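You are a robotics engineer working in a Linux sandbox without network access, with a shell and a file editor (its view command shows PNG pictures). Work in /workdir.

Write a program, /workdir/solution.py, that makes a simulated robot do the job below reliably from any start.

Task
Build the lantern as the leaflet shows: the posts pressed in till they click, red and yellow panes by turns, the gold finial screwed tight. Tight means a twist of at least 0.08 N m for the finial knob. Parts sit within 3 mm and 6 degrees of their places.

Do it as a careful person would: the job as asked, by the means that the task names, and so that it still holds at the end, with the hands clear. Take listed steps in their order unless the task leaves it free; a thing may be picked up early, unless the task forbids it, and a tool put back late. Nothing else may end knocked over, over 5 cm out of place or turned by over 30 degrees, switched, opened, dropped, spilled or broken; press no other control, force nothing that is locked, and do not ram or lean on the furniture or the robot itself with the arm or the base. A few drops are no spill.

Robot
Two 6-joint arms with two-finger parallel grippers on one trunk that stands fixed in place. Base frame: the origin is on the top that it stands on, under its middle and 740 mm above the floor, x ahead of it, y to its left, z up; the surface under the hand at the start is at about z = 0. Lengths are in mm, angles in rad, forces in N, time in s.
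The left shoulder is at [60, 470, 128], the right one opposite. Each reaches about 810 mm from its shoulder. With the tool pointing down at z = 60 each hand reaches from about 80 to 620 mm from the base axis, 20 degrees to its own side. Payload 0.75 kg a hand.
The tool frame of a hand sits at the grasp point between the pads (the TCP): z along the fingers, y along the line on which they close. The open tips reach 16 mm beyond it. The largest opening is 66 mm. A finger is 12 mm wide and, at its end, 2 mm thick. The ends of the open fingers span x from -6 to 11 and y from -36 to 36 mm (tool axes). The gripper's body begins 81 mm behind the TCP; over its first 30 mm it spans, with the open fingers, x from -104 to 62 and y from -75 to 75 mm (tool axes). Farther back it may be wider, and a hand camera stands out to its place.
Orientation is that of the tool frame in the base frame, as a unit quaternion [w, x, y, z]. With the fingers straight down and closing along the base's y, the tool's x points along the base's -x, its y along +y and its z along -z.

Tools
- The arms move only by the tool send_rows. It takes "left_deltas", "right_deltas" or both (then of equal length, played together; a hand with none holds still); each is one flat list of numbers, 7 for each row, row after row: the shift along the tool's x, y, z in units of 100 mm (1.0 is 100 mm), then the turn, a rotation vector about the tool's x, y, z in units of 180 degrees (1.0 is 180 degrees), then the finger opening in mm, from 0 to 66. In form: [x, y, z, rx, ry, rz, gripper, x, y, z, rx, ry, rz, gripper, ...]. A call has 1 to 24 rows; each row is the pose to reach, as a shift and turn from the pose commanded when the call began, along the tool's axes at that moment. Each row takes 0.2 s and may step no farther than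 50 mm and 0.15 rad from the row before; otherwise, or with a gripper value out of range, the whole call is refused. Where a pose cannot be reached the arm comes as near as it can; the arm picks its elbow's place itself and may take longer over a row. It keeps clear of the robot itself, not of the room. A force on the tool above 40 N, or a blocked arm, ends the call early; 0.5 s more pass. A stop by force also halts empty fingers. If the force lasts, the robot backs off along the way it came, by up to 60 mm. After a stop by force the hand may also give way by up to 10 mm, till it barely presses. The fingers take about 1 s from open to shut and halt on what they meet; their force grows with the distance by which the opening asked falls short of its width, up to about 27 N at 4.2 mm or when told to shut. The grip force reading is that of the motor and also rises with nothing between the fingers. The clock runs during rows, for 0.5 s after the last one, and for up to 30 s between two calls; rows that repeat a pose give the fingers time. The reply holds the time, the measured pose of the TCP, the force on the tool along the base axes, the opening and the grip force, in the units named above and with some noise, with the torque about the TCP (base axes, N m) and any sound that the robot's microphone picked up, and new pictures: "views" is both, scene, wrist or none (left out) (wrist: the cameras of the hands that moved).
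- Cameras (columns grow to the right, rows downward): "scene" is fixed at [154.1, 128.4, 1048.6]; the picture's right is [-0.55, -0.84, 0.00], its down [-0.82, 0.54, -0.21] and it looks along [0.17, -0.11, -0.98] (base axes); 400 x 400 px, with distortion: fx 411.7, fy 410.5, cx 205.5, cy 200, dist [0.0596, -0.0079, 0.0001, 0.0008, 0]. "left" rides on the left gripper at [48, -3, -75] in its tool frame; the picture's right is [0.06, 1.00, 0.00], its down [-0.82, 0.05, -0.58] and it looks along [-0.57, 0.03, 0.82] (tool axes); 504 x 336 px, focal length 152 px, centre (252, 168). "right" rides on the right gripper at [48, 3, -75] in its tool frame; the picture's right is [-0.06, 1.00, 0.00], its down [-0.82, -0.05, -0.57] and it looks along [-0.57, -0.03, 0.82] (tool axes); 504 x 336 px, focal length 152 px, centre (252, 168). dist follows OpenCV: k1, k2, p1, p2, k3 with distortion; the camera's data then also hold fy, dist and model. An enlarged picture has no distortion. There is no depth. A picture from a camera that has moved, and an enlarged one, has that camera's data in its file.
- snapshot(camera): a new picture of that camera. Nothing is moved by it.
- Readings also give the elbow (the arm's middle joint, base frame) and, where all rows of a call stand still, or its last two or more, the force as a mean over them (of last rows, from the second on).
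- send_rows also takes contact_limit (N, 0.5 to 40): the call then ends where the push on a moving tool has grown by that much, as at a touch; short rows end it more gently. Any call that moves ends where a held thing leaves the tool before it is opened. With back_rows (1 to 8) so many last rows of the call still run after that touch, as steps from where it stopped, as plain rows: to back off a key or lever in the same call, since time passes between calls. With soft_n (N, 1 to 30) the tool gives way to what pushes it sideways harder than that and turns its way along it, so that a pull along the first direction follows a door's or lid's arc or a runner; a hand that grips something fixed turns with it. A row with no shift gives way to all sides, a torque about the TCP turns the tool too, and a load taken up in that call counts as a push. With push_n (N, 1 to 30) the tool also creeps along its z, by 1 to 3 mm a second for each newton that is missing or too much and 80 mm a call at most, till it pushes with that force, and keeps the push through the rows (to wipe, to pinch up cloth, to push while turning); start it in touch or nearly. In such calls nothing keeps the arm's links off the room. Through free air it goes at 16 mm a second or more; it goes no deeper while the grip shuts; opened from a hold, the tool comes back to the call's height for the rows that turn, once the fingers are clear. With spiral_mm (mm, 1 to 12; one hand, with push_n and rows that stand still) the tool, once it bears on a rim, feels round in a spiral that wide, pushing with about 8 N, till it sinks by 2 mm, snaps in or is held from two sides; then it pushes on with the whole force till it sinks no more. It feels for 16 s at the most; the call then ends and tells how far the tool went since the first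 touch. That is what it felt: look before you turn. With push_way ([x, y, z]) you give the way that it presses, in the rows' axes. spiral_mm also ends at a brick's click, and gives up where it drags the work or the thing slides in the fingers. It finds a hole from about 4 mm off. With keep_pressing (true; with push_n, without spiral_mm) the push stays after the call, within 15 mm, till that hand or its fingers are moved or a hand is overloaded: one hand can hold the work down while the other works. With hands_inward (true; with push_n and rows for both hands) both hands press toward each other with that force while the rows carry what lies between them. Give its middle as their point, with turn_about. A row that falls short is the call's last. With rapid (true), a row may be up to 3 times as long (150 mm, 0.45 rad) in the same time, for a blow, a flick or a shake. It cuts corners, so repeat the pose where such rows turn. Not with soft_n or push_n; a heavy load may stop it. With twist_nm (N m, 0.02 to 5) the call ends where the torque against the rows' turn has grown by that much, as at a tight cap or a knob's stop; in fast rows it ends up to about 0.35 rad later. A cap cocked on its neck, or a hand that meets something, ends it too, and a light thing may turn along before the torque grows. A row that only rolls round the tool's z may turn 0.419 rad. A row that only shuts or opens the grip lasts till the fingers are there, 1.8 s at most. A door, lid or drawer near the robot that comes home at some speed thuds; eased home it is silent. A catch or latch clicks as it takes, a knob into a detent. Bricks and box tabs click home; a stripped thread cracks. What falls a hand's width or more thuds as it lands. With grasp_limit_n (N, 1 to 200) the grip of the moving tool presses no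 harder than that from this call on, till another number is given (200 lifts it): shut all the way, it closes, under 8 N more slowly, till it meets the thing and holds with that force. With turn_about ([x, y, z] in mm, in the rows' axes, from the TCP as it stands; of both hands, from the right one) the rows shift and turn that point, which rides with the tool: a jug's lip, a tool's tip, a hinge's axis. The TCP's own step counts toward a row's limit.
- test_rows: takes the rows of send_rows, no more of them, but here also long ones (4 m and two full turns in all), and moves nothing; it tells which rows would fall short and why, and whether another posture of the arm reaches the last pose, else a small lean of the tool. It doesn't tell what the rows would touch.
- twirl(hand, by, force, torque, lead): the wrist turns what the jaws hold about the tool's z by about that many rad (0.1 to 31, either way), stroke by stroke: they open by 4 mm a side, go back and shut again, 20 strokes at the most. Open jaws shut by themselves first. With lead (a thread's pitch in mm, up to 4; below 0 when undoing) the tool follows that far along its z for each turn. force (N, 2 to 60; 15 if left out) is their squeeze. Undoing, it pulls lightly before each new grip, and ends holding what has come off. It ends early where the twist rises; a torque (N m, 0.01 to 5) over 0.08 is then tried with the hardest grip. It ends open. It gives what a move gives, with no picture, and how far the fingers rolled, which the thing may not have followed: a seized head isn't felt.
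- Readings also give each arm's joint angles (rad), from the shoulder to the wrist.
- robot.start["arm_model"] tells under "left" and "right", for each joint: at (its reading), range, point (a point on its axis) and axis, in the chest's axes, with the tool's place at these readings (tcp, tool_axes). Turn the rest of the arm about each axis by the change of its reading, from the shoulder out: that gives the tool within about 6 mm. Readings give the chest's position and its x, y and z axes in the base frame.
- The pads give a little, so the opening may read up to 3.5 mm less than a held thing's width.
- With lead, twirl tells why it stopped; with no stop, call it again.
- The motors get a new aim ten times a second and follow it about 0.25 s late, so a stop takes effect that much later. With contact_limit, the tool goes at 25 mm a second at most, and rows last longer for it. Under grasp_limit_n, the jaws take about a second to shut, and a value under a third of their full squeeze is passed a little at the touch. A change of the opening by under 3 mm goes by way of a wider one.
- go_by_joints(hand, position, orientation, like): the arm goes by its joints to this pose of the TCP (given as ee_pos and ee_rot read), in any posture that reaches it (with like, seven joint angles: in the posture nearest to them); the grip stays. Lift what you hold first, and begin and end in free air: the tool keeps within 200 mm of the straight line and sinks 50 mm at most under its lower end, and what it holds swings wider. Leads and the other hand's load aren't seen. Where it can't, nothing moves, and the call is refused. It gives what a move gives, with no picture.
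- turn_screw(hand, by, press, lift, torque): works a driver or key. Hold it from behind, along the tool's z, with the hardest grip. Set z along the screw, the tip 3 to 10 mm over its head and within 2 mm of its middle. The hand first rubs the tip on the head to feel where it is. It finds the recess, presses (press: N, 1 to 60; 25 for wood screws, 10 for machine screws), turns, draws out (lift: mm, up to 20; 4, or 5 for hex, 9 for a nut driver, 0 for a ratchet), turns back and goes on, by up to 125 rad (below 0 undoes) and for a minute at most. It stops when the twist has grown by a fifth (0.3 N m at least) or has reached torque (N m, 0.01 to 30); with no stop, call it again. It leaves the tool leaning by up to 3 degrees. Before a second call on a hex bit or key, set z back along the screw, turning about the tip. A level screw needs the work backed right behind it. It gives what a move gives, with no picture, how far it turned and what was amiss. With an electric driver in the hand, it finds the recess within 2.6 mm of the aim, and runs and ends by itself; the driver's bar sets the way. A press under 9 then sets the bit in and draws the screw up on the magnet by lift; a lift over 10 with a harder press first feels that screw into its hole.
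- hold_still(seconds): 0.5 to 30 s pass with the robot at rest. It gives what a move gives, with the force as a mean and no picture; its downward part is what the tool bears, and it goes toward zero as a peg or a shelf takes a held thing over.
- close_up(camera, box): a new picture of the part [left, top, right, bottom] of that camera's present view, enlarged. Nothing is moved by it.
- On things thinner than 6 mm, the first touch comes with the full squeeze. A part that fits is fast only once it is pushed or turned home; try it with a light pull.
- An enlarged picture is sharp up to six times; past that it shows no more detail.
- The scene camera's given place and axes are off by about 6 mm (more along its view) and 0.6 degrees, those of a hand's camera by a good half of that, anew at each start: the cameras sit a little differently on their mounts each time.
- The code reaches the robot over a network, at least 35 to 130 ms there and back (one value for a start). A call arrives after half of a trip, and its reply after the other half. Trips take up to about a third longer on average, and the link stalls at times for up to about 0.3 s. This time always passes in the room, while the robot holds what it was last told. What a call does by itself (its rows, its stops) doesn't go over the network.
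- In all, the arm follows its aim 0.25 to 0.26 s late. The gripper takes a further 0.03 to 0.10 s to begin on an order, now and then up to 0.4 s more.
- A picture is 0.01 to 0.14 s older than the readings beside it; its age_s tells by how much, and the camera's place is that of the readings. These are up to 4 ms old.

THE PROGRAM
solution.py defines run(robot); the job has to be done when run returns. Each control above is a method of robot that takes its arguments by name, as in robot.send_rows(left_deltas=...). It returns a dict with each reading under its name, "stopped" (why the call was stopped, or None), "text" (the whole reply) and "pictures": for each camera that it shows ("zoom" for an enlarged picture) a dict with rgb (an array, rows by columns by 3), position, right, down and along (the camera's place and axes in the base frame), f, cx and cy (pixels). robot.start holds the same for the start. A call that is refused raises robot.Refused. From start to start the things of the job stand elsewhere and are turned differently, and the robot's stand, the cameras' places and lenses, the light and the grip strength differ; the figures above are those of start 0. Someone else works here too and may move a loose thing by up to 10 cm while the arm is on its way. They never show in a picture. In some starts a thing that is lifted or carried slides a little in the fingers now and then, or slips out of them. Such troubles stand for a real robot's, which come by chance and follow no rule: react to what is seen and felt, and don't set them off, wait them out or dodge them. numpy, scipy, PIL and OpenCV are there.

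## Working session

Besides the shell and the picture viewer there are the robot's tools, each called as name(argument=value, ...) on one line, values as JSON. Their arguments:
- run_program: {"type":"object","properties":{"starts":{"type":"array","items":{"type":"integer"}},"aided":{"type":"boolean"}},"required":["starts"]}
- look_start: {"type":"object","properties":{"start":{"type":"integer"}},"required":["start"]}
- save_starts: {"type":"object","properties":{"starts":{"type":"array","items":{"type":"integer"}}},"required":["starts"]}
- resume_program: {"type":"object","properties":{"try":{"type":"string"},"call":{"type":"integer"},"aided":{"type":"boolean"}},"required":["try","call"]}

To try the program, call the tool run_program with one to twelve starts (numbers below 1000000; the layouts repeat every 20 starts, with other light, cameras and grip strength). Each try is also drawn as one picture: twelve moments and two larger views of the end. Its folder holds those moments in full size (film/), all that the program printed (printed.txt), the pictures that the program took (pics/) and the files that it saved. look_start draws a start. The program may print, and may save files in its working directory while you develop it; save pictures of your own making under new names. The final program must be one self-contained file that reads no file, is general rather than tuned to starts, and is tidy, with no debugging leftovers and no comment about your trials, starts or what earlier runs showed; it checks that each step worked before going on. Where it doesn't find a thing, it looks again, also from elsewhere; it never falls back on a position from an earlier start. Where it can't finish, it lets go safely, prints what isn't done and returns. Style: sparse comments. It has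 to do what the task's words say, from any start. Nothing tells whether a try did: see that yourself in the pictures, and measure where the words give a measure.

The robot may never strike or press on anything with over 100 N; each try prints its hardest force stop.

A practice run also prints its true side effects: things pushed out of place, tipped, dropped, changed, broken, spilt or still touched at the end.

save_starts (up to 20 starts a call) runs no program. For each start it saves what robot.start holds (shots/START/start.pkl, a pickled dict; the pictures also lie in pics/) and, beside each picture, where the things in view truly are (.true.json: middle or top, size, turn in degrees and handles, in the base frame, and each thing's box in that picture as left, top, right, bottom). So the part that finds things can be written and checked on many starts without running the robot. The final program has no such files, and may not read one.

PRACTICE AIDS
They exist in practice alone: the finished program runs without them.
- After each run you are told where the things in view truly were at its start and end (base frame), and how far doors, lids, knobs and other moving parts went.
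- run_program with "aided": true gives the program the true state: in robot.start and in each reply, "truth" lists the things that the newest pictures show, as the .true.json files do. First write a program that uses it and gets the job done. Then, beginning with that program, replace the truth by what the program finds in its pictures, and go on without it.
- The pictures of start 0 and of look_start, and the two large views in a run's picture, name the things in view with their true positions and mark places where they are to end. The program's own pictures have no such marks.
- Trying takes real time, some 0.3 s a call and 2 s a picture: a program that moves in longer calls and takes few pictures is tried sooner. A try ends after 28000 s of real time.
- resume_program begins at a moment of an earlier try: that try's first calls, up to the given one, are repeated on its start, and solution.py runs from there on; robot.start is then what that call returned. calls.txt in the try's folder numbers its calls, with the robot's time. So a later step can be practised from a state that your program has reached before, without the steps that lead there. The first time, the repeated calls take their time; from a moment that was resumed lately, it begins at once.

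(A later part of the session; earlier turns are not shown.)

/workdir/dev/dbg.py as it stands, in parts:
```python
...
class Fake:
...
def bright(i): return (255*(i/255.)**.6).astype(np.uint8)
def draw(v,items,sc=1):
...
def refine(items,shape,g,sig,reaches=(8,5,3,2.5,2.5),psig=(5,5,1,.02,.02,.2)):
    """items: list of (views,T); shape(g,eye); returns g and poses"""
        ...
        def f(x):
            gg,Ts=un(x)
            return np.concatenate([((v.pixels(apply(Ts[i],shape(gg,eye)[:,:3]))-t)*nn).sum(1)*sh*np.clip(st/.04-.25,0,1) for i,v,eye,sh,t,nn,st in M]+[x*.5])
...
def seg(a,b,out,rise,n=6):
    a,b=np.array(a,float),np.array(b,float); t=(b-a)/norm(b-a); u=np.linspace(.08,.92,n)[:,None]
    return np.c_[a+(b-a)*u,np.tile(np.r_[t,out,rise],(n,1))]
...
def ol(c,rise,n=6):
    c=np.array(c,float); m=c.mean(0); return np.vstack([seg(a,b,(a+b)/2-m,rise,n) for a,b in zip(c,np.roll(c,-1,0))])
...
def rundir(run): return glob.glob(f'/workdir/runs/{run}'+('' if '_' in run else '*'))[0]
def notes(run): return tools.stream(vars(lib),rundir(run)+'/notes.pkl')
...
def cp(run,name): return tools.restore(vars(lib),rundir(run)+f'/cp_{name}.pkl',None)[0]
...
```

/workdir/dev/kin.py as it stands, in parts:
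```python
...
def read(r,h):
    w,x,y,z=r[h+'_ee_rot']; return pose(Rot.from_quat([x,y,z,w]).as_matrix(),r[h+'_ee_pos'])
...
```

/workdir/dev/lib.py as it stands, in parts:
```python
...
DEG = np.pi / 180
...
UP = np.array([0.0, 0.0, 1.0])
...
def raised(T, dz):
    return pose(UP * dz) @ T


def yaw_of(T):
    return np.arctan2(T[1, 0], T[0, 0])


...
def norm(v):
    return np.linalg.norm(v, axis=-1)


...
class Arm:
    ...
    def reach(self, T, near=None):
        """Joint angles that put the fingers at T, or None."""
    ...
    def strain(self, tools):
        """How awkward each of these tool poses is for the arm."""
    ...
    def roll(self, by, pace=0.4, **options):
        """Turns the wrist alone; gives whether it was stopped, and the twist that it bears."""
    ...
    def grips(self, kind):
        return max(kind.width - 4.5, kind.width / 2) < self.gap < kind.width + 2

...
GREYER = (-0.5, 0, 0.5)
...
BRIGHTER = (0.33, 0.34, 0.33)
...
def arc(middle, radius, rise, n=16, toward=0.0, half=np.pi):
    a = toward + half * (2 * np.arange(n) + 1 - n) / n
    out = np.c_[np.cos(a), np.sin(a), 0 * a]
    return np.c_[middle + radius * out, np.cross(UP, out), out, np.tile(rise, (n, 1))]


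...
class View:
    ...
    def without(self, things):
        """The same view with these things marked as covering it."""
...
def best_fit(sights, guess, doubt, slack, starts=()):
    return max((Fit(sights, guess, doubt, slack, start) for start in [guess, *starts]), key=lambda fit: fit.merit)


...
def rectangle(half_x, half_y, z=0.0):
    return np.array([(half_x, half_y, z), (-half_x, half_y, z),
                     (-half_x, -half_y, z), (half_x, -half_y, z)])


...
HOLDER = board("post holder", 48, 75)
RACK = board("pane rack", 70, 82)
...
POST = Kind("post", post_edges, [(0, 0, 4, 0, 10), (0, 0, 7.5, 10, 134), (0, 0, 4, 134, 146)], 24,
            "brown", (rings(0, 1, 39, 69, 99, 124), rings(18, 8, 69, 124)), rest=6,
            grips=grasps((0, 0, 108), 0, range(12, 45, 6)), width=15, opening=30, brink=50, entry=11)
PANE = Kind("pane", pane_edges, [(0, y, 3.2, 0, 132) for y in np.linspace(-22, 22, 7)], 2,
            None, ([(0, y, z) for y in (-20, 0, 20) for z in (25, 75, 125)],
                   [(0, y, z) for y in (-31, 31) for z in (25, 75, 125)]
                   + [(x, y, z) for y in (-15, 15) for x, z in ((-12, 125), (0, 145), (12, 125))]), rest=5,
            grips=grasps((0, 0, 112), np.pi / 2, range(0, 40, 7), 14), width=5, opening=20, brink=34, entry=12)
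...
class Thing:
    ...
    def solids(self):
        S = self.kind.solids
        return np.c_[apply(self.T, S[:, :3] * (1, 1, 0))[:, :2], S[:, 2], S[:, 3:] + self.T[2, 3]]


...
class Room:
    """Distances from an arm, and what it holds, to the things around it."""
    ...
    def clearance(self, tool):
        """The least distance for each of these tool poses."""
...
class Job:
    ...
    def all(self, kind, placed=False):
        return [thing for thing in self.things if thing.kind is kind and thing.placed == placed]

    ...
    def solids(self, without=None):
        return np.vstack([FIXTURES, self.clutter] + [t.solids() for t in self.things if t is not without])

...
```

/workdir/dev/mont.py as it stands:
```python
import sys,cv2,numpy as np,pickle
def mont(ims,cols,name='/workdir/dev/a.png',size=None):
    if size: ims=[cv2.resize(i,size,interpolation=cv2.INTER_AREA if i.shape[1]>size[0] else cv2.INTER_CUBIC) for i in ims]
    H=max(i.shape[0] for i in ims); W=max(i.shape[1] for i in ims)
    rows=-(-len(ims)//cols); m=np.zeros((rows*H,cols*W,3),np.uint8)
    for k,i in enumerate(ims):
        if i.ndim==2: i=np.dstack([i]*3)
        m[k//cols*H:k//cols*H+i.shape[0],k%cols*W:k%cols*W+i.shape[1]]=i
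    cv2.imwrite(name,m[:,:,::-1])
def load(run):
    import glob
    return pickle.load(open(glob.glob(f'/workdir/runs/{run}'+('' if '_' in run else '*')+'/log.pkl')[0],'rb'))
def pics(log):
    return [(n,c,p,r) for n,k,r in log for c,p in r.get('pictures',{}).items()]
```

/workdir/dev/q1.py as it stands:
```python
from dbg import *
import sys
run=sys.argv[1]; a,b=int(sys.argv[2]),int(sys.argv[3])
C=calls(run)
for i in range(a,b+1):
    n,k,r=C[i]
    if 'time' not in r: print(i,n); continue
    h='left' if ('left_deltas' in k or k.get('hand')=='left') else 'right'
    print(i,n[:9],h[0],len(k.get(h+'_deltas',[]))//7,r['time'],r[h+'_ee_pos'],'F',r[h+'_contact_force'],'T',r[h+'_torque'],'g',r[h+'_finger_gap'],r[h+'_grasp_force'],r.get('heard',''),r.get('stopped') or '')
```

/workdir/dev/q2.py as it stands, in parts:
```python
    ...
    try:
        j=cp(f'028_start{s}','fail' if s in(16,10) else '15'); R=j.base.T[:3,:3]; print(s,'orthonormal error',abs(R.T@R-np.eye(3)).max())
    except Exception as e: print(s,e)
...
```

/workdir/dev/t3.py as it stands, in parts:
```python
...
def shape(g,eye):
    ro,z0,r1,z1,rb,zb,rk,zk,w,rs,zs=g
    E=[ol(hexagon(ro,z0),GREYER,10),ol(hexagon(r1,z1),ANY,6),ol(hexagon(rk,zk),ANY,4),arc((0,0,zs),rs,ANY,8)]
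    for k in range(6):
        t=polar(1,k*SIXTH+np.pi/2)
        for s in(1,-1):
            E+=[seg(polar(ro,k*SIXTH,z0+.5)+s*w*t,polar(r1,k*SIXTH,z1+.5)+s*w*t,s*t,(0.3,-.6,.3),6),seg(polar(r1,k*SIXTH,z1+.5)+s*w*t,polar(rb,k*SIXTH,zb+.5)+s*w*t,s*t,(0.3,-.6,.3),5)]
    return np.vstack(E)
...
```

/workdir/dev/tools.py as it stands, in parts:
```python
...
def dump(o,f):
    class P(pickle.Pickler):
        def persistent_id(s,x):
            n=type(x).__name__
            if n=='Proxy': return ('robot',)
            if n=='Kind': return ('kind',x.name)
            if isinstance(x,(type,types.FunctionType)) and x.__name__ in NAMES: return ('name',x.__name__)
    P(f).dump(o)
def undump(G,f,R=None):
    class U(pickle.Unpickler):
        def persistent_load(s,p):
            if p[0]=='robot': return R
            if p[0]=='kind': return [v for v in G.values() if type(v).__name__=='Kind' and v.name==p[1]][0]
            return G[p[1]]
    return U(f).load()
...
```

```bash
cd /workdir/dev; cat > q3.py <<'E'
from dbg import *
import matplotlib; matplotlib.use('Agg'); import matplotlib.pyplot as plt
fig,ax=plt.subplots(1,2,figsize=(14,7))
for a,s in zip(ax,(14,18)):
    j=cp(f'028_start{s}','fail'); arm=j.arms[1]; thing=j.all(PANE)[0]
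    S=j.solids(thing)
    for x,y,r,lo,hi in S[1:]: a.add_patch(plt.Circle((x,y),r,color=plt.cm.jet(hi/260),alpha=.4))
    a.plot(*thing.T[:2,3],'k*'); a.set_xlim(100,780); a.set_ylim(-560,120); a.set_aspect(1)
    room=Room(arm,S,20)
    for g,c in PANE.grips[::2]:
        for t in PANE.turns:
            T=thing.T@t@g
            print(s,round(yaw_of(T)/DEG),[ (round(float(arm.strain(raised(T,z))),1),round(float(room.clearance(raised(T,z))),1),arm.reach(raised(T,z)) is not None) for z in (0,54)])
plt.tight_layout(); plt.savefig('a.png',dpi=70)
E
python3 q3.py
```

```text
Traceback (most recent call last):
  File "/workdir/dev/q3.py", line 2, in <module>
    import matplotlib; matplotlib.use('Agg'); import matplotlib.pyplot as plt
    ^^^^^^^^^^^^^^^^^
ModuleNotFoundError: No module named 'matplotlib'
```

View /workdir/dev/a.png

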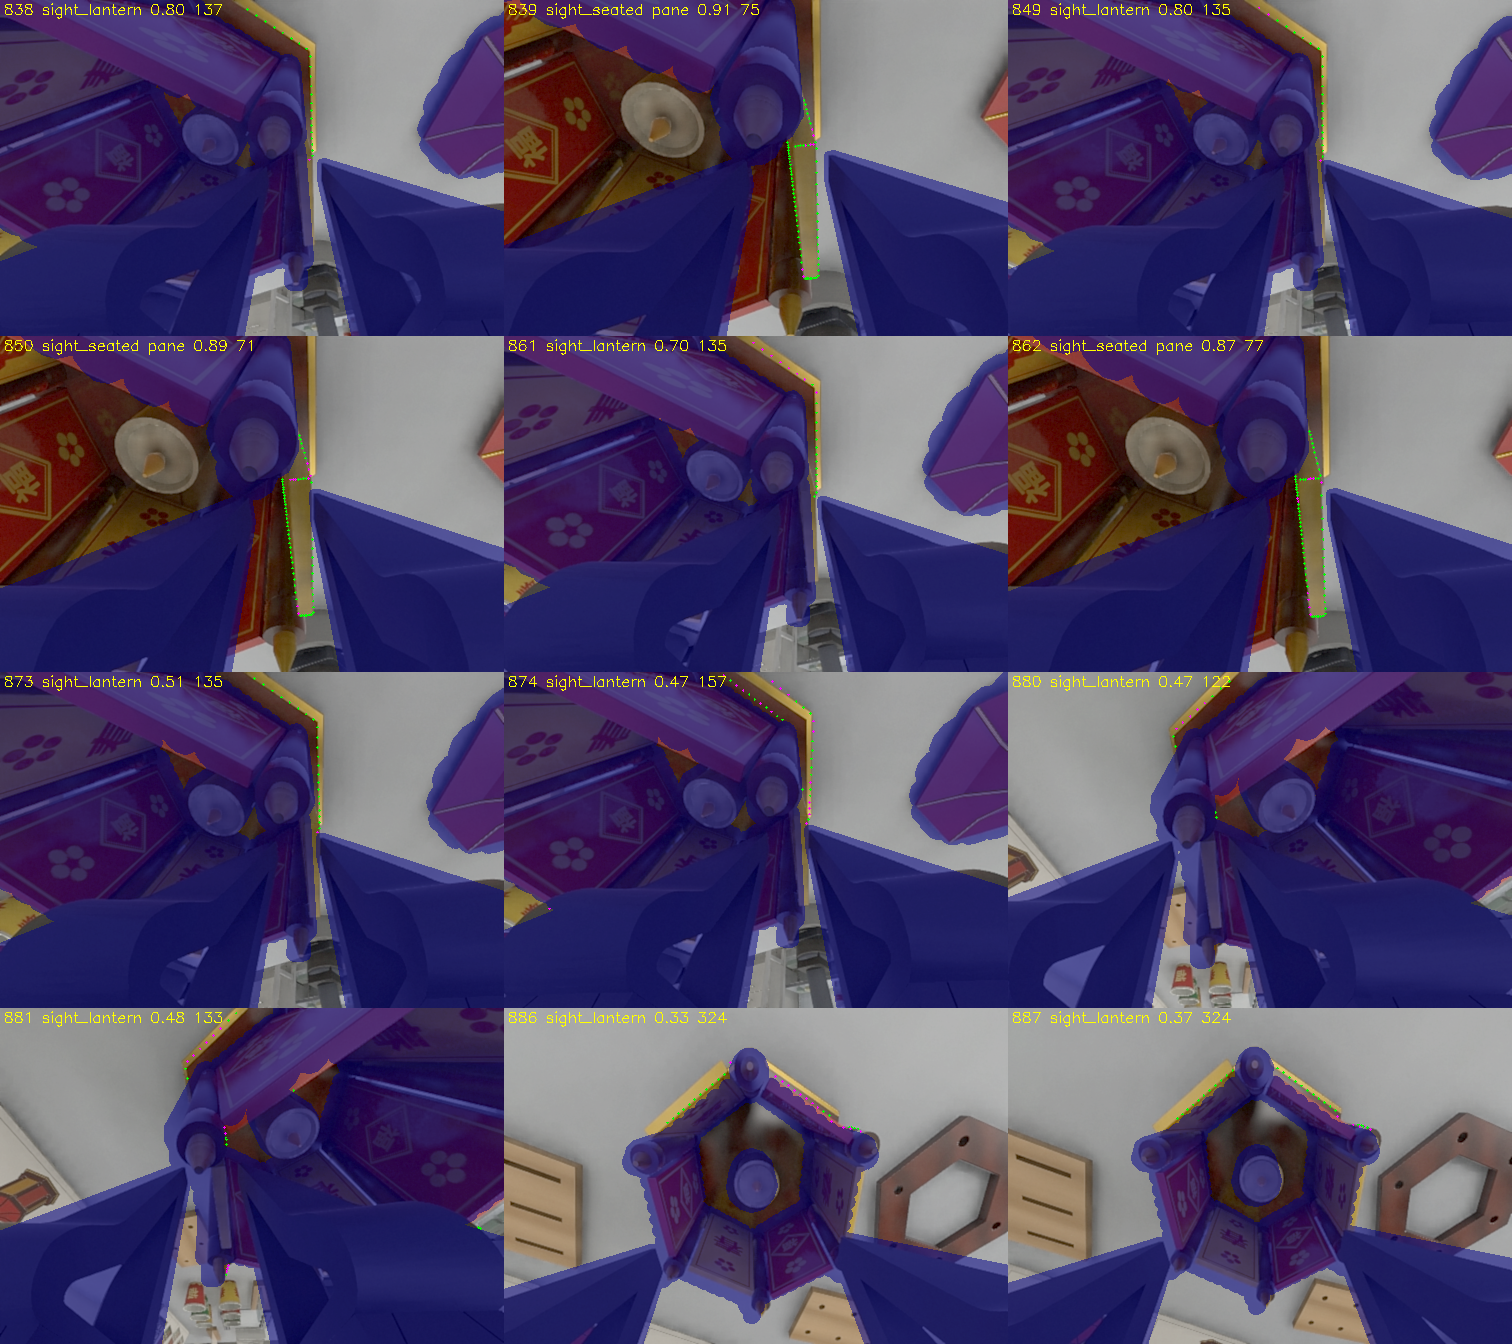

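```bash
cd /workdir/dev; cat > q3.py <<'E'
from dbg import *
ims=[]
for s in (14,18):
    j=cp(f'028_start{s}','fail'); arm=j.arms[1]; thing=j.all(PANE)[0]
    S=j.solids(thing); im=np.full((420,420,3),255,np.uint8)
    px=lambda x,y:(int((120-y)*.6),int((780-x)*.6))
    for x,y,r,lo,hi in sorted(S[1:].tolist(),key=lambda s:s[4]): cv2.circle(im,px(x,y),int(r*.6),cv2.applyColorMap(np.uint8([[min(hi,255)]]),cv2.COLORMAP_JET)[0,0,::-1].tolist(),-1)
    cv2.circle(im,px(*thing.T[:2,3]),3,(0,0,0),-1); ims.append(im)
    room=Room(arm,S,20)
    for g,c in PANE.grips[::2]:
        for t in PANE.turns:
            T=thing.T@t@g
            print(s,round(yaw_of(T)/DEG),[ (round(float(arm.strain(raised(T,z))),1),round(float(room.clearance(raised(T,z))),1),arm.reach(raised(T,z)) is not None) for z in (0,54)])
cv2.imwrite('a.png',np.hstack(ims)[...,::-1])
E
python3 q3.py
```

```text
14 -87 [(0.6, -12.3, True), (2.2, 15.1, True)]
14 93 [(1.3, -14.1, True), (2.7, 15.0, True)]
14 -87 [(0.5, -14.2, True), (0.7, 9.9, True)]
14 93 [(3.1, -11.6, True), (inf, 8.6, False)]
14 -87 [(1.0, -12.0, True), (1.0, 9.0, True)]
14 93 [(inf, -11.1, False), (inf, -3.1, False)]
18 -84 [(0.4, -10.9, True), (0.4, 15.2, True)]
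18 96 [(0.9, -9.7, True), (0.9, 15.3, True)]
18 -84 [(0.6, -10.3, True), (0.6, 8.7, True)]
18 96 [(1.2, -9.0, True), (1.2, 10.1, True)]
18 -84 [(1.1, -12.6, True), (1.1, 6.0, True)]
18 96 [(1.6, -5.7, True), (2.2, 1.3, True)]
```

View /workdir/dev/a.png

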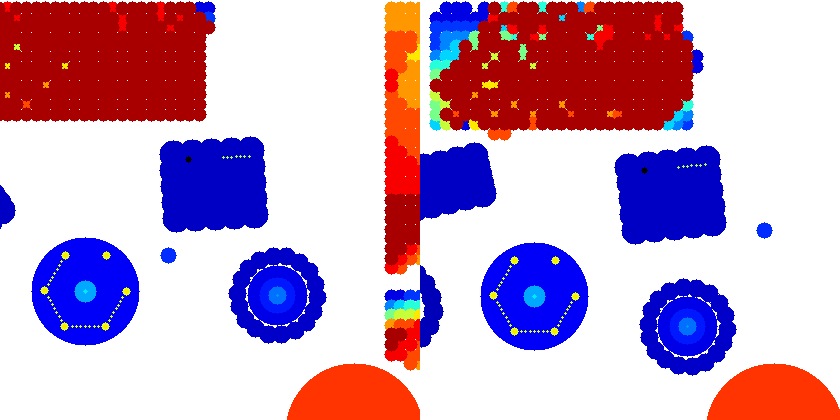

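```bash
cd /workdir/dev; cat > q4.py <<'E'
from dbg import *
import itertools
ims=[]
for s in (0,1,2,3,5,6):
    V=[n[5] for n in notes(f'024_start{s}') if n[1]=='survey' and n[4][1]==0]
    sift=cv2.SIFT_create(contrastThreshold=.015); F=[]
    for v in V:
        g=cv2.resize(cv2.cvtColor(bright(v.rgb),cv2.COLOR_RGB2GRAY),None,fx=2,fy=2); m=cv2.resize(255-v.covered,None,fx=2,fy=2); m[570:]=0
        k,d=sift.detectAndCompute(g,m); uv=(np.array([p.pt for p in k])+.5)/2-.5
        r=np.c_[(uv-v.centre)/v.f,np.ones(len(uv))]@v.T[:3,:3].T; F.append((r/norm(r)[:,None],d,v.T[:3,3]))
    P=[]
    for (r1,d1,c1),(r2,d2,c2) in itertools.combinations(F,2):
        for m,n in cv2.BFMatcher().knnMatch(d1,d2,2):
            if m.distance>.7*n.distance: continue
            a,b=r1[m.queryIdx],r2[m.trainIdx]
            if a@b>.985: continue
            t=np.linalg.lstsq(np.c_[a,-b],c2-c1,rcond=None)[0]; p,q=c1+a*t[0],c2+b*t[1]
            if norm(p-q)<4 and t.min()>50: P.append((p+q)/2)
    P=np.array(P); im=np.full((480,620,3),255,np.uint8)
    for x,y,z in P[np.argsort(P[:,2])]:
        cv2.circle(im,(int((620-y)*.5),int((900-x)*.5)),3,cv2.applyColorMap(np.uint8([[np.clip(z,0,255)]]),cv2.COLORMAP_JET)[0,0,::-1].tolist(),-1)
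    ims.append(im)
    L=P[(P[:,0]>520)&(P[:,0]<800)&(abs(P[:,1])<350)&(P[:,2]>5)]; best=[]
    rng=np.random.default_rng(0)
    for _ in range(500):
        S=L[rng.choice(len(L),3,False)]; n=np.cross(S[1]-S[0],S[2]-S[0]); n/=norm(n)+1e-9; i=abs((L-S[0])@n)<3
        if i.sum()>len(best): best=L[i]
    c=np.linalg.lstsq(np.c_[best[:,:2],np.ones(len(best))],best[:,2],rcond=None)[0]
    print(s,len(P),len(best),'slope',c[:2],'x0',-c[2]/c[0],'max z',best[:,2].max(),'x',best[:,0].max())
mont(ims,3)
E
python3 q4.py
```

```text
0 609 470 slope [ 1.61 -0.13] x0 548.2808388315775 max z 273.18697266892667 x 781.3879702343344
1 699 504 slope [ 1.38 -0.01] x0 540.7402458663407 max z 274.2377733477041 x 793.0823411446752
2 478 336 slope [ 1.41 -0.06] x0 574.1558180635697 max z 286.5735845838833 x 786.9631383446288
3 696 507 slope [1.47 0.35] x0 468.4362049254441 max z 269.74892177141066 x 768.3941197637625
5 579 359 slope [1.71 0.01] x0 577.3259776624584 max z 258.4820211740474 x 730.2215627641813
6 607 427 slope [1.59 0.18] x0 527.099521137248 max z 286.53982849100566 x 719.1193215516266
```

View /workdir/dev/a.png

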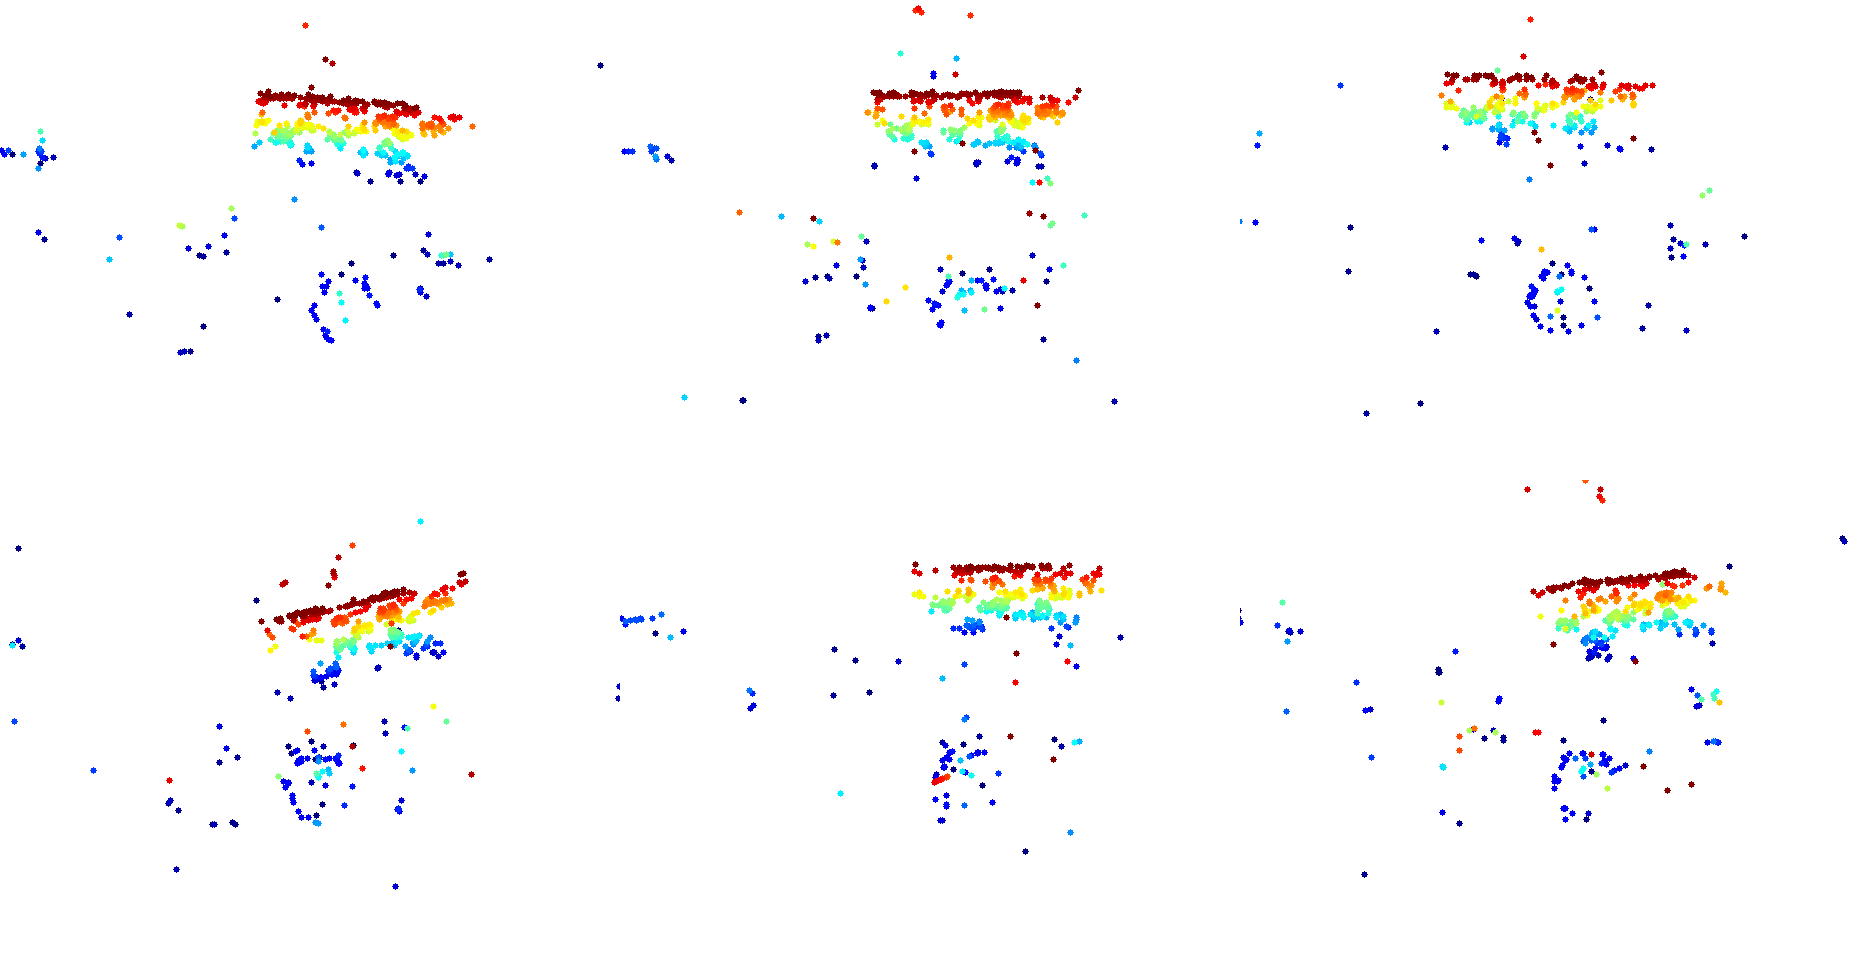

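```bash
cd /workdir/dev; python3 q1.py 028_start2 659 698 | cut -c1-140; A=$(grep "line_up" ../runs/028_start15/trace.txt | tail -1 | tr -d '[' | cut -d' ' -f1); python3 q1.py 028_start15 $A $((A+12)) | cut -c1-140
```

```text
659 go_by_joi l 0 1017.8 [283.9, -21.2, 278.7] F [-3.7, 8.4, -7.2] T [-0.1, -0.03, 0.0] g 25.5 33.6  
660 close_up
661 close_up
662 send_rows l 8 1020.9 [287.1, -16.0, 261.1] F [1.0, -2.7, -0.3] T [0.19, 0.17, -0.01] g 25.5 32.8  
663 send_rows l 1 1021.6 [287.7, -17.5, 262.0] F [3.9, -8.9, 6.5] T [0.18, 0.19, -0.01] g 25.5 33.0  
664 send_rows l 1 1022.4 [286.7, -17.0, 259.5] F [5.0, -10.7, 4.8] T [0.07, -0.01, 0.02] g 25.5 32.6  
665 send_rows l 7 1024.3 [286.9, -18.1, 258.6] F [-3.2, 8.9, -4.2] T [-0.23, -0.15, -0.03] g 25.5 33.3  
666 send_rows l 6 1026.1 [283.1, -18.6, 267.6] F [3.4, -8.3, 3.9] T [0.05, -0.1, 0.01] g 25.3 33.5  
667 send_rows l 1 1027.0 [283.1, -18.0, 266.2] F [4.2, -9.5, 3.4] T [-0.09, -0.13, -0.03] g 25.3 33.0  
668 send_rows l 1 1027.7 [283.0, -17.5, 265.8] F [0.6, -2.3, -1.4] T [-0.2, -0.15, -0.05] g 25.3 33.0  
669 send_rows l 7 1029.7 [283.7, -18.3, 262.7] F [-2.9, 7.9, -2.2] T [-0.19, -0.09, -0.04] g 25.3 32.9  
670 send_rows l 5 1031.2 [283.5, -18.7, 263.2] F [-1.0, -0.2, -3.5] T [-0.14, 0.07, 0.0] g 25.3 33.1  
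671 send_rows l 1 1032.0 [283.6, -18.9, 263.2] F [2.3, -5.3, 2.2] T [0.2, 0.18, 0.01] g 25.3 32.8  
672 send_rows l 1 1032.8 [283.7, -19.0, 263.3] F [0.9, -2.7, -0.6] T [-0.04, 0.02, -0.04] g 25.3 33.1  
673 send_rows l 1 1033.5 [284.6, -18.5, 262.7] F [3.9, -10.8, 6.1] T [0.22, 0.09, 0.02] g 25.3 33.2  
674 send_rows l 7 1035.5 [285.3, -19.2, 262.3] F [-2.0, 1.9, 1.2] T [0.09, -0.01, -0.01] g 25.3 33.2  
675 send_rows l 5 1037.0 [283.2, -16.4, 264.9] F [4.9, -10.4, 5.6] T [0.25, 0.04, 0.04] g 25.3 33.4  
676 send_rows l 7 1039.0 [283.7, -17.5, 262.5] F [-4.0, 11.2, -4.9] T [-0.25, -0.19, 0.01] g 25.3 33.0  
677 send_rows l 5 1040.5 [283.2, -17.0, 264.1] F [1.8, -3.7, 1.1] T [0.22, 0.0, 0.02] g 25.3 33.6  
678 send_rows l 1 1041.3 [283.3, -17.3, 263.2] F [-1.6, 3.3, -5.6] T [-0.19, -0.13, -0.05] g 25.3 32.5  
679 send_rows l 1 1042.0 [283.4, -17.3, 265.9] F [-3.3, 9.1, -7.6] T [-0.17, -0.11, -0.05] g 25.3 33.4  
680 send_rows l 1 1042.8 [282.4, -17.4, 265.3] F [3.1, -9.5, 5.2] T [0.23, 0.04, 0.03] g 25.3 33.2  
681 send_rows l 7 1044.7 [283.1, -19.5, 262.4] F [2.9, -6.1, 9.6] T [0.24, 0.1, 0.03] g 25.3 32.7  
682 send_rows l 5 1046.5 [282.4, -17.4, 263.3] F [-2.3, 5.2, -5.4] T [-0.19, -0.14, 0.03] g 25.3 33.0  
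683 send_rows l 1 1047.2 [282.4, -17.9, 264.6] F [1.8, -2.4, 1.1] T [0.22, 0.02, 0.01] g 25.3 32.7  
684 send_rows l 1 1048.0 [282.5, -18.3, 264.7] F [2.9, -7.4, 4.3] T [0.2, 0.04, -0.02] g 25.3 32.9  
685 send_rows l 1 1048.7 [282.5, -18.7, 265.1] F [0.7, -3.9, 2.2] T [0.2, 0.16, 0.02] g 25.3 32.8  
686 send_rows l 7 1050.7 [283.1, -20.8, 262.4] F [-2.4, 3.9, 0.9] T [-0.07, -0.15, -0.03] g 25.3 33.3  
687 send_rows l 5 1052.2 [283.5, -18.6, 262.5] F [-2.3, 5.2, -5.6] T [-0.22, 0.01, 0.0] g 25.3 33.1  
688 send_rows l 1 1053.0 [283.9, -18.8, 263.2] F [-3.0, 5.5, -3.2] T [0.11, 0.15, -0.01] g 25.3 32.5  
689 send_rows l 1 1053.8 [283.0, -19.5, 263.4] F [0.5, -0.1, 1.1] T [0.19, 0.21, 0.0] g 25.3 32.9  
690 send_rows l 7 1055.8 [284.0, -22.0, 262.4] F [0.9, -3.7, 6.9] T [0.25, 0.07, 0.04] g 25.3 33.2  
691 send_rows l 5 1057.4 [285.2, -19.5, 262.8] F [2.9, -7.9, 3.4] T [0.27, 0.04, 0.05] g 25.3 33.1  
692 send_rows l 1 1058.1 [284.8, -19.6, 262.4] F [3.8, -9.0, 4.4] T [0.07, 0.07, 0.03] g 25.3 32.8  
693 send_rows l 1 1058.9 [284.7, -19.7, 262.4] F [5.8, -12.4, 7.6] T [0.25, -0.02, 0.06] g 25.3 33.2  
694 send_rows l 1 1059.6 [284.7, -19.7, 262.4] F [5.8, -11.2, 7.9] T [0.22, 0.07, 0.04] g 25.3 33.6  
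695 send_rows l 7 1061.6 [285.1, -21.1, 258.5] F [-4.6, 11.8, -5.9] T [-0.31, -0.23, 0.03] g 25.3 32.9  
696 send_rows l 8 1063.8 [284.1, -17.3, 278.8] F [-4.6, 12.2, -9.9] T [-0.22, -0.07, -0.03] g 25.3 32.7  
697 send_rows l 17 1068.0 [383.7, 119.8, 123.0] F [5.7, 5.7, -0.8] T [-0.39, -0.05, 0.01] g 41.0 32.5  
698 go_by_joi l 0 1068.8 [383.5, 119.7, 122.9] F [6.4, 5.0, -1.1] T [-0.39, -0.09, 0.04] g 41.0 32.8  
778 close_up
779 send_rows l 8 1137.3 [286.9, -70.5, 260.2] F [-3.5, 7.4, -6.4] T [-0.22, -0.1, 0.04] g 25.4 22.5  
780 send_rows l 1 1138.3 [288.2, -71.6, 259.7] F [4.0, -6.8, 2.1] T [0.11, 0.05, -0.01] g 25.4 22.9  
781 send_rows l 1 1139.1 [288.0, -71.1, 259.4] F [-0.6, 0.3, -2.9] T [-0.29, -0.1, 0.05] g 25.4 23.2  
782 send_rows l 7 1141.1 [289.4, -74.0, 256.3] F [0.7, -1.3, 2.5] T [-0.04, 0.0, 0.03] g 25.4 23.2  
783 send_rows l 6 1143.0 [283.5, -72.8, 260.7] F [4.2, -11.4, 5.1] T [0.34, 0.02, 0.01] g 25.4 23.2  
784 send_rows l 1 1143.8 [283.8, -72.7, 260.7] F [0.8, -4.1, 0.7] T [-0.27, -0.2, 0.07] g 25.4 22.7  
785 send_rows l 1 1144.6 [285.4, -71.8, 260.6] F [-1.8, 4.4, -3.8] T [-0.22, -0.21, 0.03] g 25.4 23.1  
786 send_rows l 1 1145.3 [285.3, -71.9, 260.7] F [0.7, 0.1, -2.2] T [-0.12, 0.02, -0.05] g 25.4 22.8  
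787 send_rows l 7 1147.3 [285.5, -74.5, 253.3] F [0.5, -0.9, 2.5] T [0.08, -0.02, 0.01] g 25.4 22.9  
788 send_rows l 9 1149.7 [284.5, -74.3, 252.3] F [2.1, -5.6, 12.8] T [0.32, 0.13, -0.03] g 25.4 23.0  
789 send_rows l 1 1150.4 [284.6, -74.1, 252.4] F [1.3, -3.3, 0.8] T [0.26, 0.14, -0.05] g 25.4 22.8  
790 send_rows l 1 1151.4 [284.7, -74.4, 252.7] F [0.2, 0.3, -0.7] T [0.16, 0.14, 0.0] g 40.6 0.0  
```

```bash
cd /workdir/dev; cat > q5.py <<'E'
from dbg import *
import pickle
D=[]
for s in (0,1,2,3,10,13,14,15,16,17,18,19):
    run=f'028_start{s}'; N=notes(run); cps={}
    tr=open(rundir(run)+'/trace.txt').read().splitlines()
    marks=[(int(l[1:].split()[0]),l.split()[-1]) for l in tr if 'checkpoint' in l and 'fail' not in l]
    for n in N:
        if n[1]=='fit' and n[2] in('sight pane','sight post'):
            name=[m[1] for m in marks if m[0]<n[0]][-1]
            if name not in cps: cps[name]=cp(run,name)
            j=cps[name]; kind=PANE if 'pane' in n[2] else POST; stand=j.all(RACK if kind is PANE else HOLDER)[0]
            if norm(n[5][:2,3]-stand.T[:2,3])>90: continue
            D.append((s,n[0],kind.name,n[3],stand.T,[t.T for t in j.all(kind)],n[6]))
tools.dump(D,open('/tmp/stands.pkl','wb')); print(len(D))
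E
python3 q5.py; cat > q6.py <<'E'
from dbg import *
D=tools.undump(vars(lib),open('/tmp/stands.pkl','rb'))
def rack(g,eye,n=8):
    hx,hy,h,px,py,sx,sy=g; C=rectangle(hx,hy); out=[]
    for a,b in zip(C,np.roll(C,-1,0)):
        o=(a+b)/2; z=0 if (eye-a)@o>0 else h
        out.append(seg(a+UP*z,b+UP*z,o if z else -UP,GREYER,24))
    for x in(-px,0,px):
        for y in(-py,py): out.append(ol(rectangle(sx,sy,h)+(x,y,0),BRIGHTER,4))
    return np.vstack(out)
def holder(g,eye):
    hx,hy,h,px,py,r=g; C=rectangle(hx,hy); out=[]
    for a,b in zip(C,np.roll(C,-1,0)):
        o=(a+b)/2; z=0 if (eye-a)@o>0 else h
        out.append(seg(a+UP*z,b+UP*z,o if z else -UP,GREYER,24))
    for x in(-px,px):
        for y in(-py,0,py): out.append(arc(np.array([x,y,h]),r,BRIGHTER,12))
    return np.vstack(out)
ims=[]
for name,kind,shape,g0,sig in(('pane',PANE,rack,[70,82,17,44,40,2.8,25.45],[3,3,.01,.01,.01,.3,1]),('post',POST,holder,[47.5,75,17,26,52,4.3],[1,1,.01,.01,.01,.3])):
    items=[]
    for s,n,k,v,T,others,_ in D:
        if k==name and len(others)<=2 and len(items)<14 and n%3==0:
            v=v.without([Thing(kind,t) for t in others]); f=best_fit([(v,lambda e:shape(g0,e))],T,(6,6,1.5,.005,.005,.1),6)
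            items.append(([v],f.T))
    g,Ts=refine(items,shape,g0,sig,reaches=(8,5,3,2.5),psig=(5,5,1,.005,.005,.2))
    print(name,len(items),g,np.array([T[2,3] for T in Ts]))
    ims+=[draw(V[0],[(lambda e:shape(g,e),T)]) for (V,_),T in list(zip(items,Ts))[:3]]
mont(ims,3)
E
python3 q6.py
```

```text
264
pane 12 [65.06 80.18 17.   45.23 40.19  3.04 26.27] [-0.03 -0.6  -1.82 -1.9  -0.71 -1.38  0.78  0.8   0.31  0.76 -0.71 -0.59]
post 13 [47.3  74.8  17.   26.   52.    4.72] [-0.02 -1.19  0.04 -0.69  0.01 13.47 -0.29 -0.36  0.05 -1.6  -1.87  0.06 -0.17]
```

View /workdir/dev/a.png

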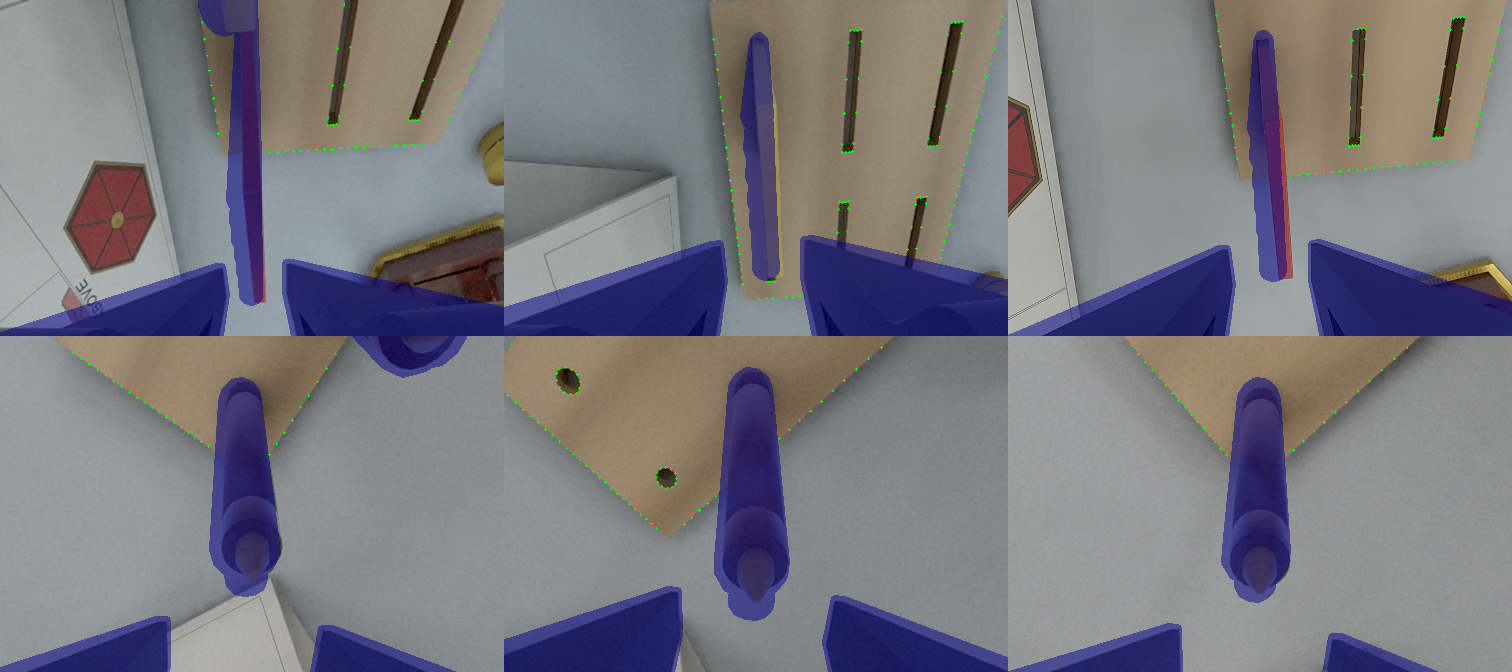

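```bash
cd /workdir/runs; for d in 025_start* 028_start*; do awk -v d=$d '/take .* True/{k=$4; n=0; s=""} /fit sight_load .* slack 3/{match($0,/share [0-9.]+/); sh=substr($0,RSTART+6,4)} /\] load \[/{n++; l=$0; sub(/.*load /,"",l); gsub(/ +/," ",l); if(n>1&&/True/) f=1; s=s" | "l" "sh} /line_up/{if(f) print d,k,s; f=0; n=0; s=""}' $d/trace.txt | sed 's/True/T/g; s/False/F/g' | python3 -c "
import sys,re
for l in sys.stdin: print(re.sub(r'-?\d+\.\d*',lambda m:'%.1f'%float(m.group()),l.strip())[:260])"; done | grep -v "start3 \|start19 "
```

```text
028_start0 pane  | [ 0.2 -1.4 0.6 0.3 -0.1 -0.0 ] T 0.9 | [-0.2 0.2 -0.9 -0.5 0.1 0.1] T 0.8 | [-0.1 -0.1 0.3 0.2 0.1 -0.2 ] F 0.9 | [-0.0 0.2 -1.2 -0.7 -0.0 0.2] F 0.9
028_start1 candle  | [-0.7 0.2 0.3 0.1 -0.6 -0.0 ] F 0.8 | [ 0.1 -0.1 -12.7 -0.0 -0.5 0.0 ] T 0.9 | [ 0.1 -0.1 -12.6 -0.1 -0.6 0.0 ] T 0.8 | [ 0.0 0.0 -0.1 0.1 0.0 0.0 ] F 0.8
028_start1 post  | [-0.1 -0.2 -0.9 -0.2 0.4 0.0 ] F 0.8 | [-0.2 0.3 -2.1 0.1 -0.1 0.0 ] T 0.9 | [-0.1 0.1 -2.0 0.1 -0.2 -0.0 ] T 0.8 | [-0.2 0.2 0.2 0.1 -0.0 0.0 ] F 0.9
028_start1 pane  | [ 0.2 -5.3 3.2 -1.1 -0.0 0.3] T 1.0 | [ 0.1 0.9 -5.5 -0.7 -0.1 -0.2] T 0.8 | [ 0.0 -0.0 -0.1 -0.1 -0.0 -0.1] F 1.0 | [-0.3 0.1 -0.1 -0.1 0.1 -0.2] F 0.9
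028_start1 pane  | [-0.3 -2.5 -1.0 -0.2 -0.1 0.2] T 0.9 | [ 0.2 0.9 -5.8 -0.5 -0.0 -0.2 ] T 0.8 | [ 0.2 0.2 -1.1 -0.1 -0.1 0.1] F 0.9 | [ 0.2 0.7 -4.6 -0.3 0.0 -0.3] T 0.9
028_start1 roof  | [-0.4 -0.1 -0.1 0.1 0.1 -0.1] F 0.9 | [-0.1 -0.1 -4.3 -0.0 0.0 0.4] T 0.9 | [-0.0 -0.2 -4.4 -0.1 0.1 0.3] T 0.9 | [-0.0 0.1 0.1 0.1 -0.0 0.1] F 0.9
028_start1 finial  | [-1.2 -0.1 1.2 -0.1 -3.2 -0.0 ] T 0.9 | [ 3.6 -0.2 -2.2 -0.1 0.4 0.0] T 0.7 | [-0.0 0.0 0.1 -0.0 -0.1 -0.0 ] F 0.9 | [ 3.6 -0.2 -2.2 -0.1 0.3 0.0] T 0.7
028_start10 post  | [ 0.5 -0.3 -5.5 -0.2 0.2 0.0 ] T 0.7 | [-0.0 0.3 -1.1 0.1 -0.1 0.0 ] T 0.7 | [ 0.1 0.3 -1.1 0.1 -0.1 0.0 ] T 0.8 | [ 0.0 0.0 -2.3 -0.0 0.3 0.0 ] T 0.7
028_start14 post  | [ 1.2 -1.1 0.2 -0.6 -0.2 0.0 ] T 0.7 | [ 0.1 1.0 -0.9 0.5 -0.0 0.0 ] T 0.7 | [ 0.4 1.0 -1.1 0.4 -0.1 0.0 ] T 0.8 | [-0.1 0.1 0.1 0.1 0.0 -0.0 ] F 0.7
028_start14 post  | [ 0.8 0.3 -0.2 0.1 -0.2 -0.0 ] F 0.8 | [ 0.2 -0.1 -1.8 -0.1 -0.0 0.0 ] T 0.8 | [ 0.2 -0.1 -1.5 -0.1 -0.2 0.0 ] T 0.9 | [-0.0 0.0 -0.5 0.0 0.3 -0.0 ] F 0.8
028_start14 pane  | [ 0.1 -0.0 1.3 0.2 0.0 0.2] F 1.0 | [-0.2 1.2 -1.4 1.0 0.0 -1.1 ] T 0.7 | [ 0.1 1.6 -3.4 1.7 -0.2 -0.3] T 0.9 | [ 0.1 0.3 -2.0 -0.3 -0.1 -0.5] T 0.9
028_start17 pane  | [-1.6 11.6 -4.9 3.3 0.9 0.1] T 0.8 | [ 1.2 -6.0 2.5 -1.6 -0.8 0.0] T 0.9 | [ 1.6 -11.6 4.7 -3.5 -0.8 0.3] T 1.0 | [-0.0 0.0 0.1 0.0 -0.0 0.0] F 1.0
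028_start18 pane  | [ 0.6 -1.8 1.5 -0.5 -0.3 0.3] T 1.0 | [-0.2 7.2 -2.3 2.2 0.1 -0.0] T 0.9 | [-0.2 -0.0 0.2 0.2 0.1 0.0 ] F 1.0 | [ 0.2 7.9 -2.3 2.6 -0.1 -0.1] F 0.8
028_start18 pane  | [ 0.2 -5.9 -0.4 -1.0 0.0 0.6] T 0.9 | [ 0.1 -0.0 0.9 0.7 -0.1 -0.2] T 0.9 | [ 0.1 -0.1 1.1 0.7 -0.1 -0.1] F 1.0 | [ 0.0 0.0 -0.1 -0.1 -0.0 -0.1] F 0.8
028_start2 post  | [ 0.4 -0.0 -0.6 -0.0 -0.1 0.0 ] F 0.7 | [-0.5 -0.3 -2.6 -0.1 -0.3 -0.0 ] T 0.8 | [-0.2 -0.4 -3.7 -0.2 0.1 -0.0 ] T 0.9 | [-0.4 0.2 0.2 0.0 0.0 0.0 ] F 0.8
028_start2 pane  | [ 0.2 -0.3 0.5 -0.2 -0.1 0.2] F 1.0 | [-0.1 -0.1 -2.9 0.0 0.0 0.0] T 0.9 | [-0.0 -0.3 -2.2 0.2 0.1 -0.0] T 1.0 | [ 0.1 0.3 -1.1 -0.2 -0.1 -0.0] F 0.9
028_start2 finial  | [ 0.7 -0.1 0.8 -0.2 -0.9 0.0 ] T 0.8 | [ 4.1 0.3 -0.9 0.3 -2.6 -0.0] T 0.8 | [-0.3 -0.0 0.2 0.1 0.6 0.0 ] F 0.8 | [ 4.4 0.4 -1.0 0.3 -3.0 -0.0] T 0.7
```

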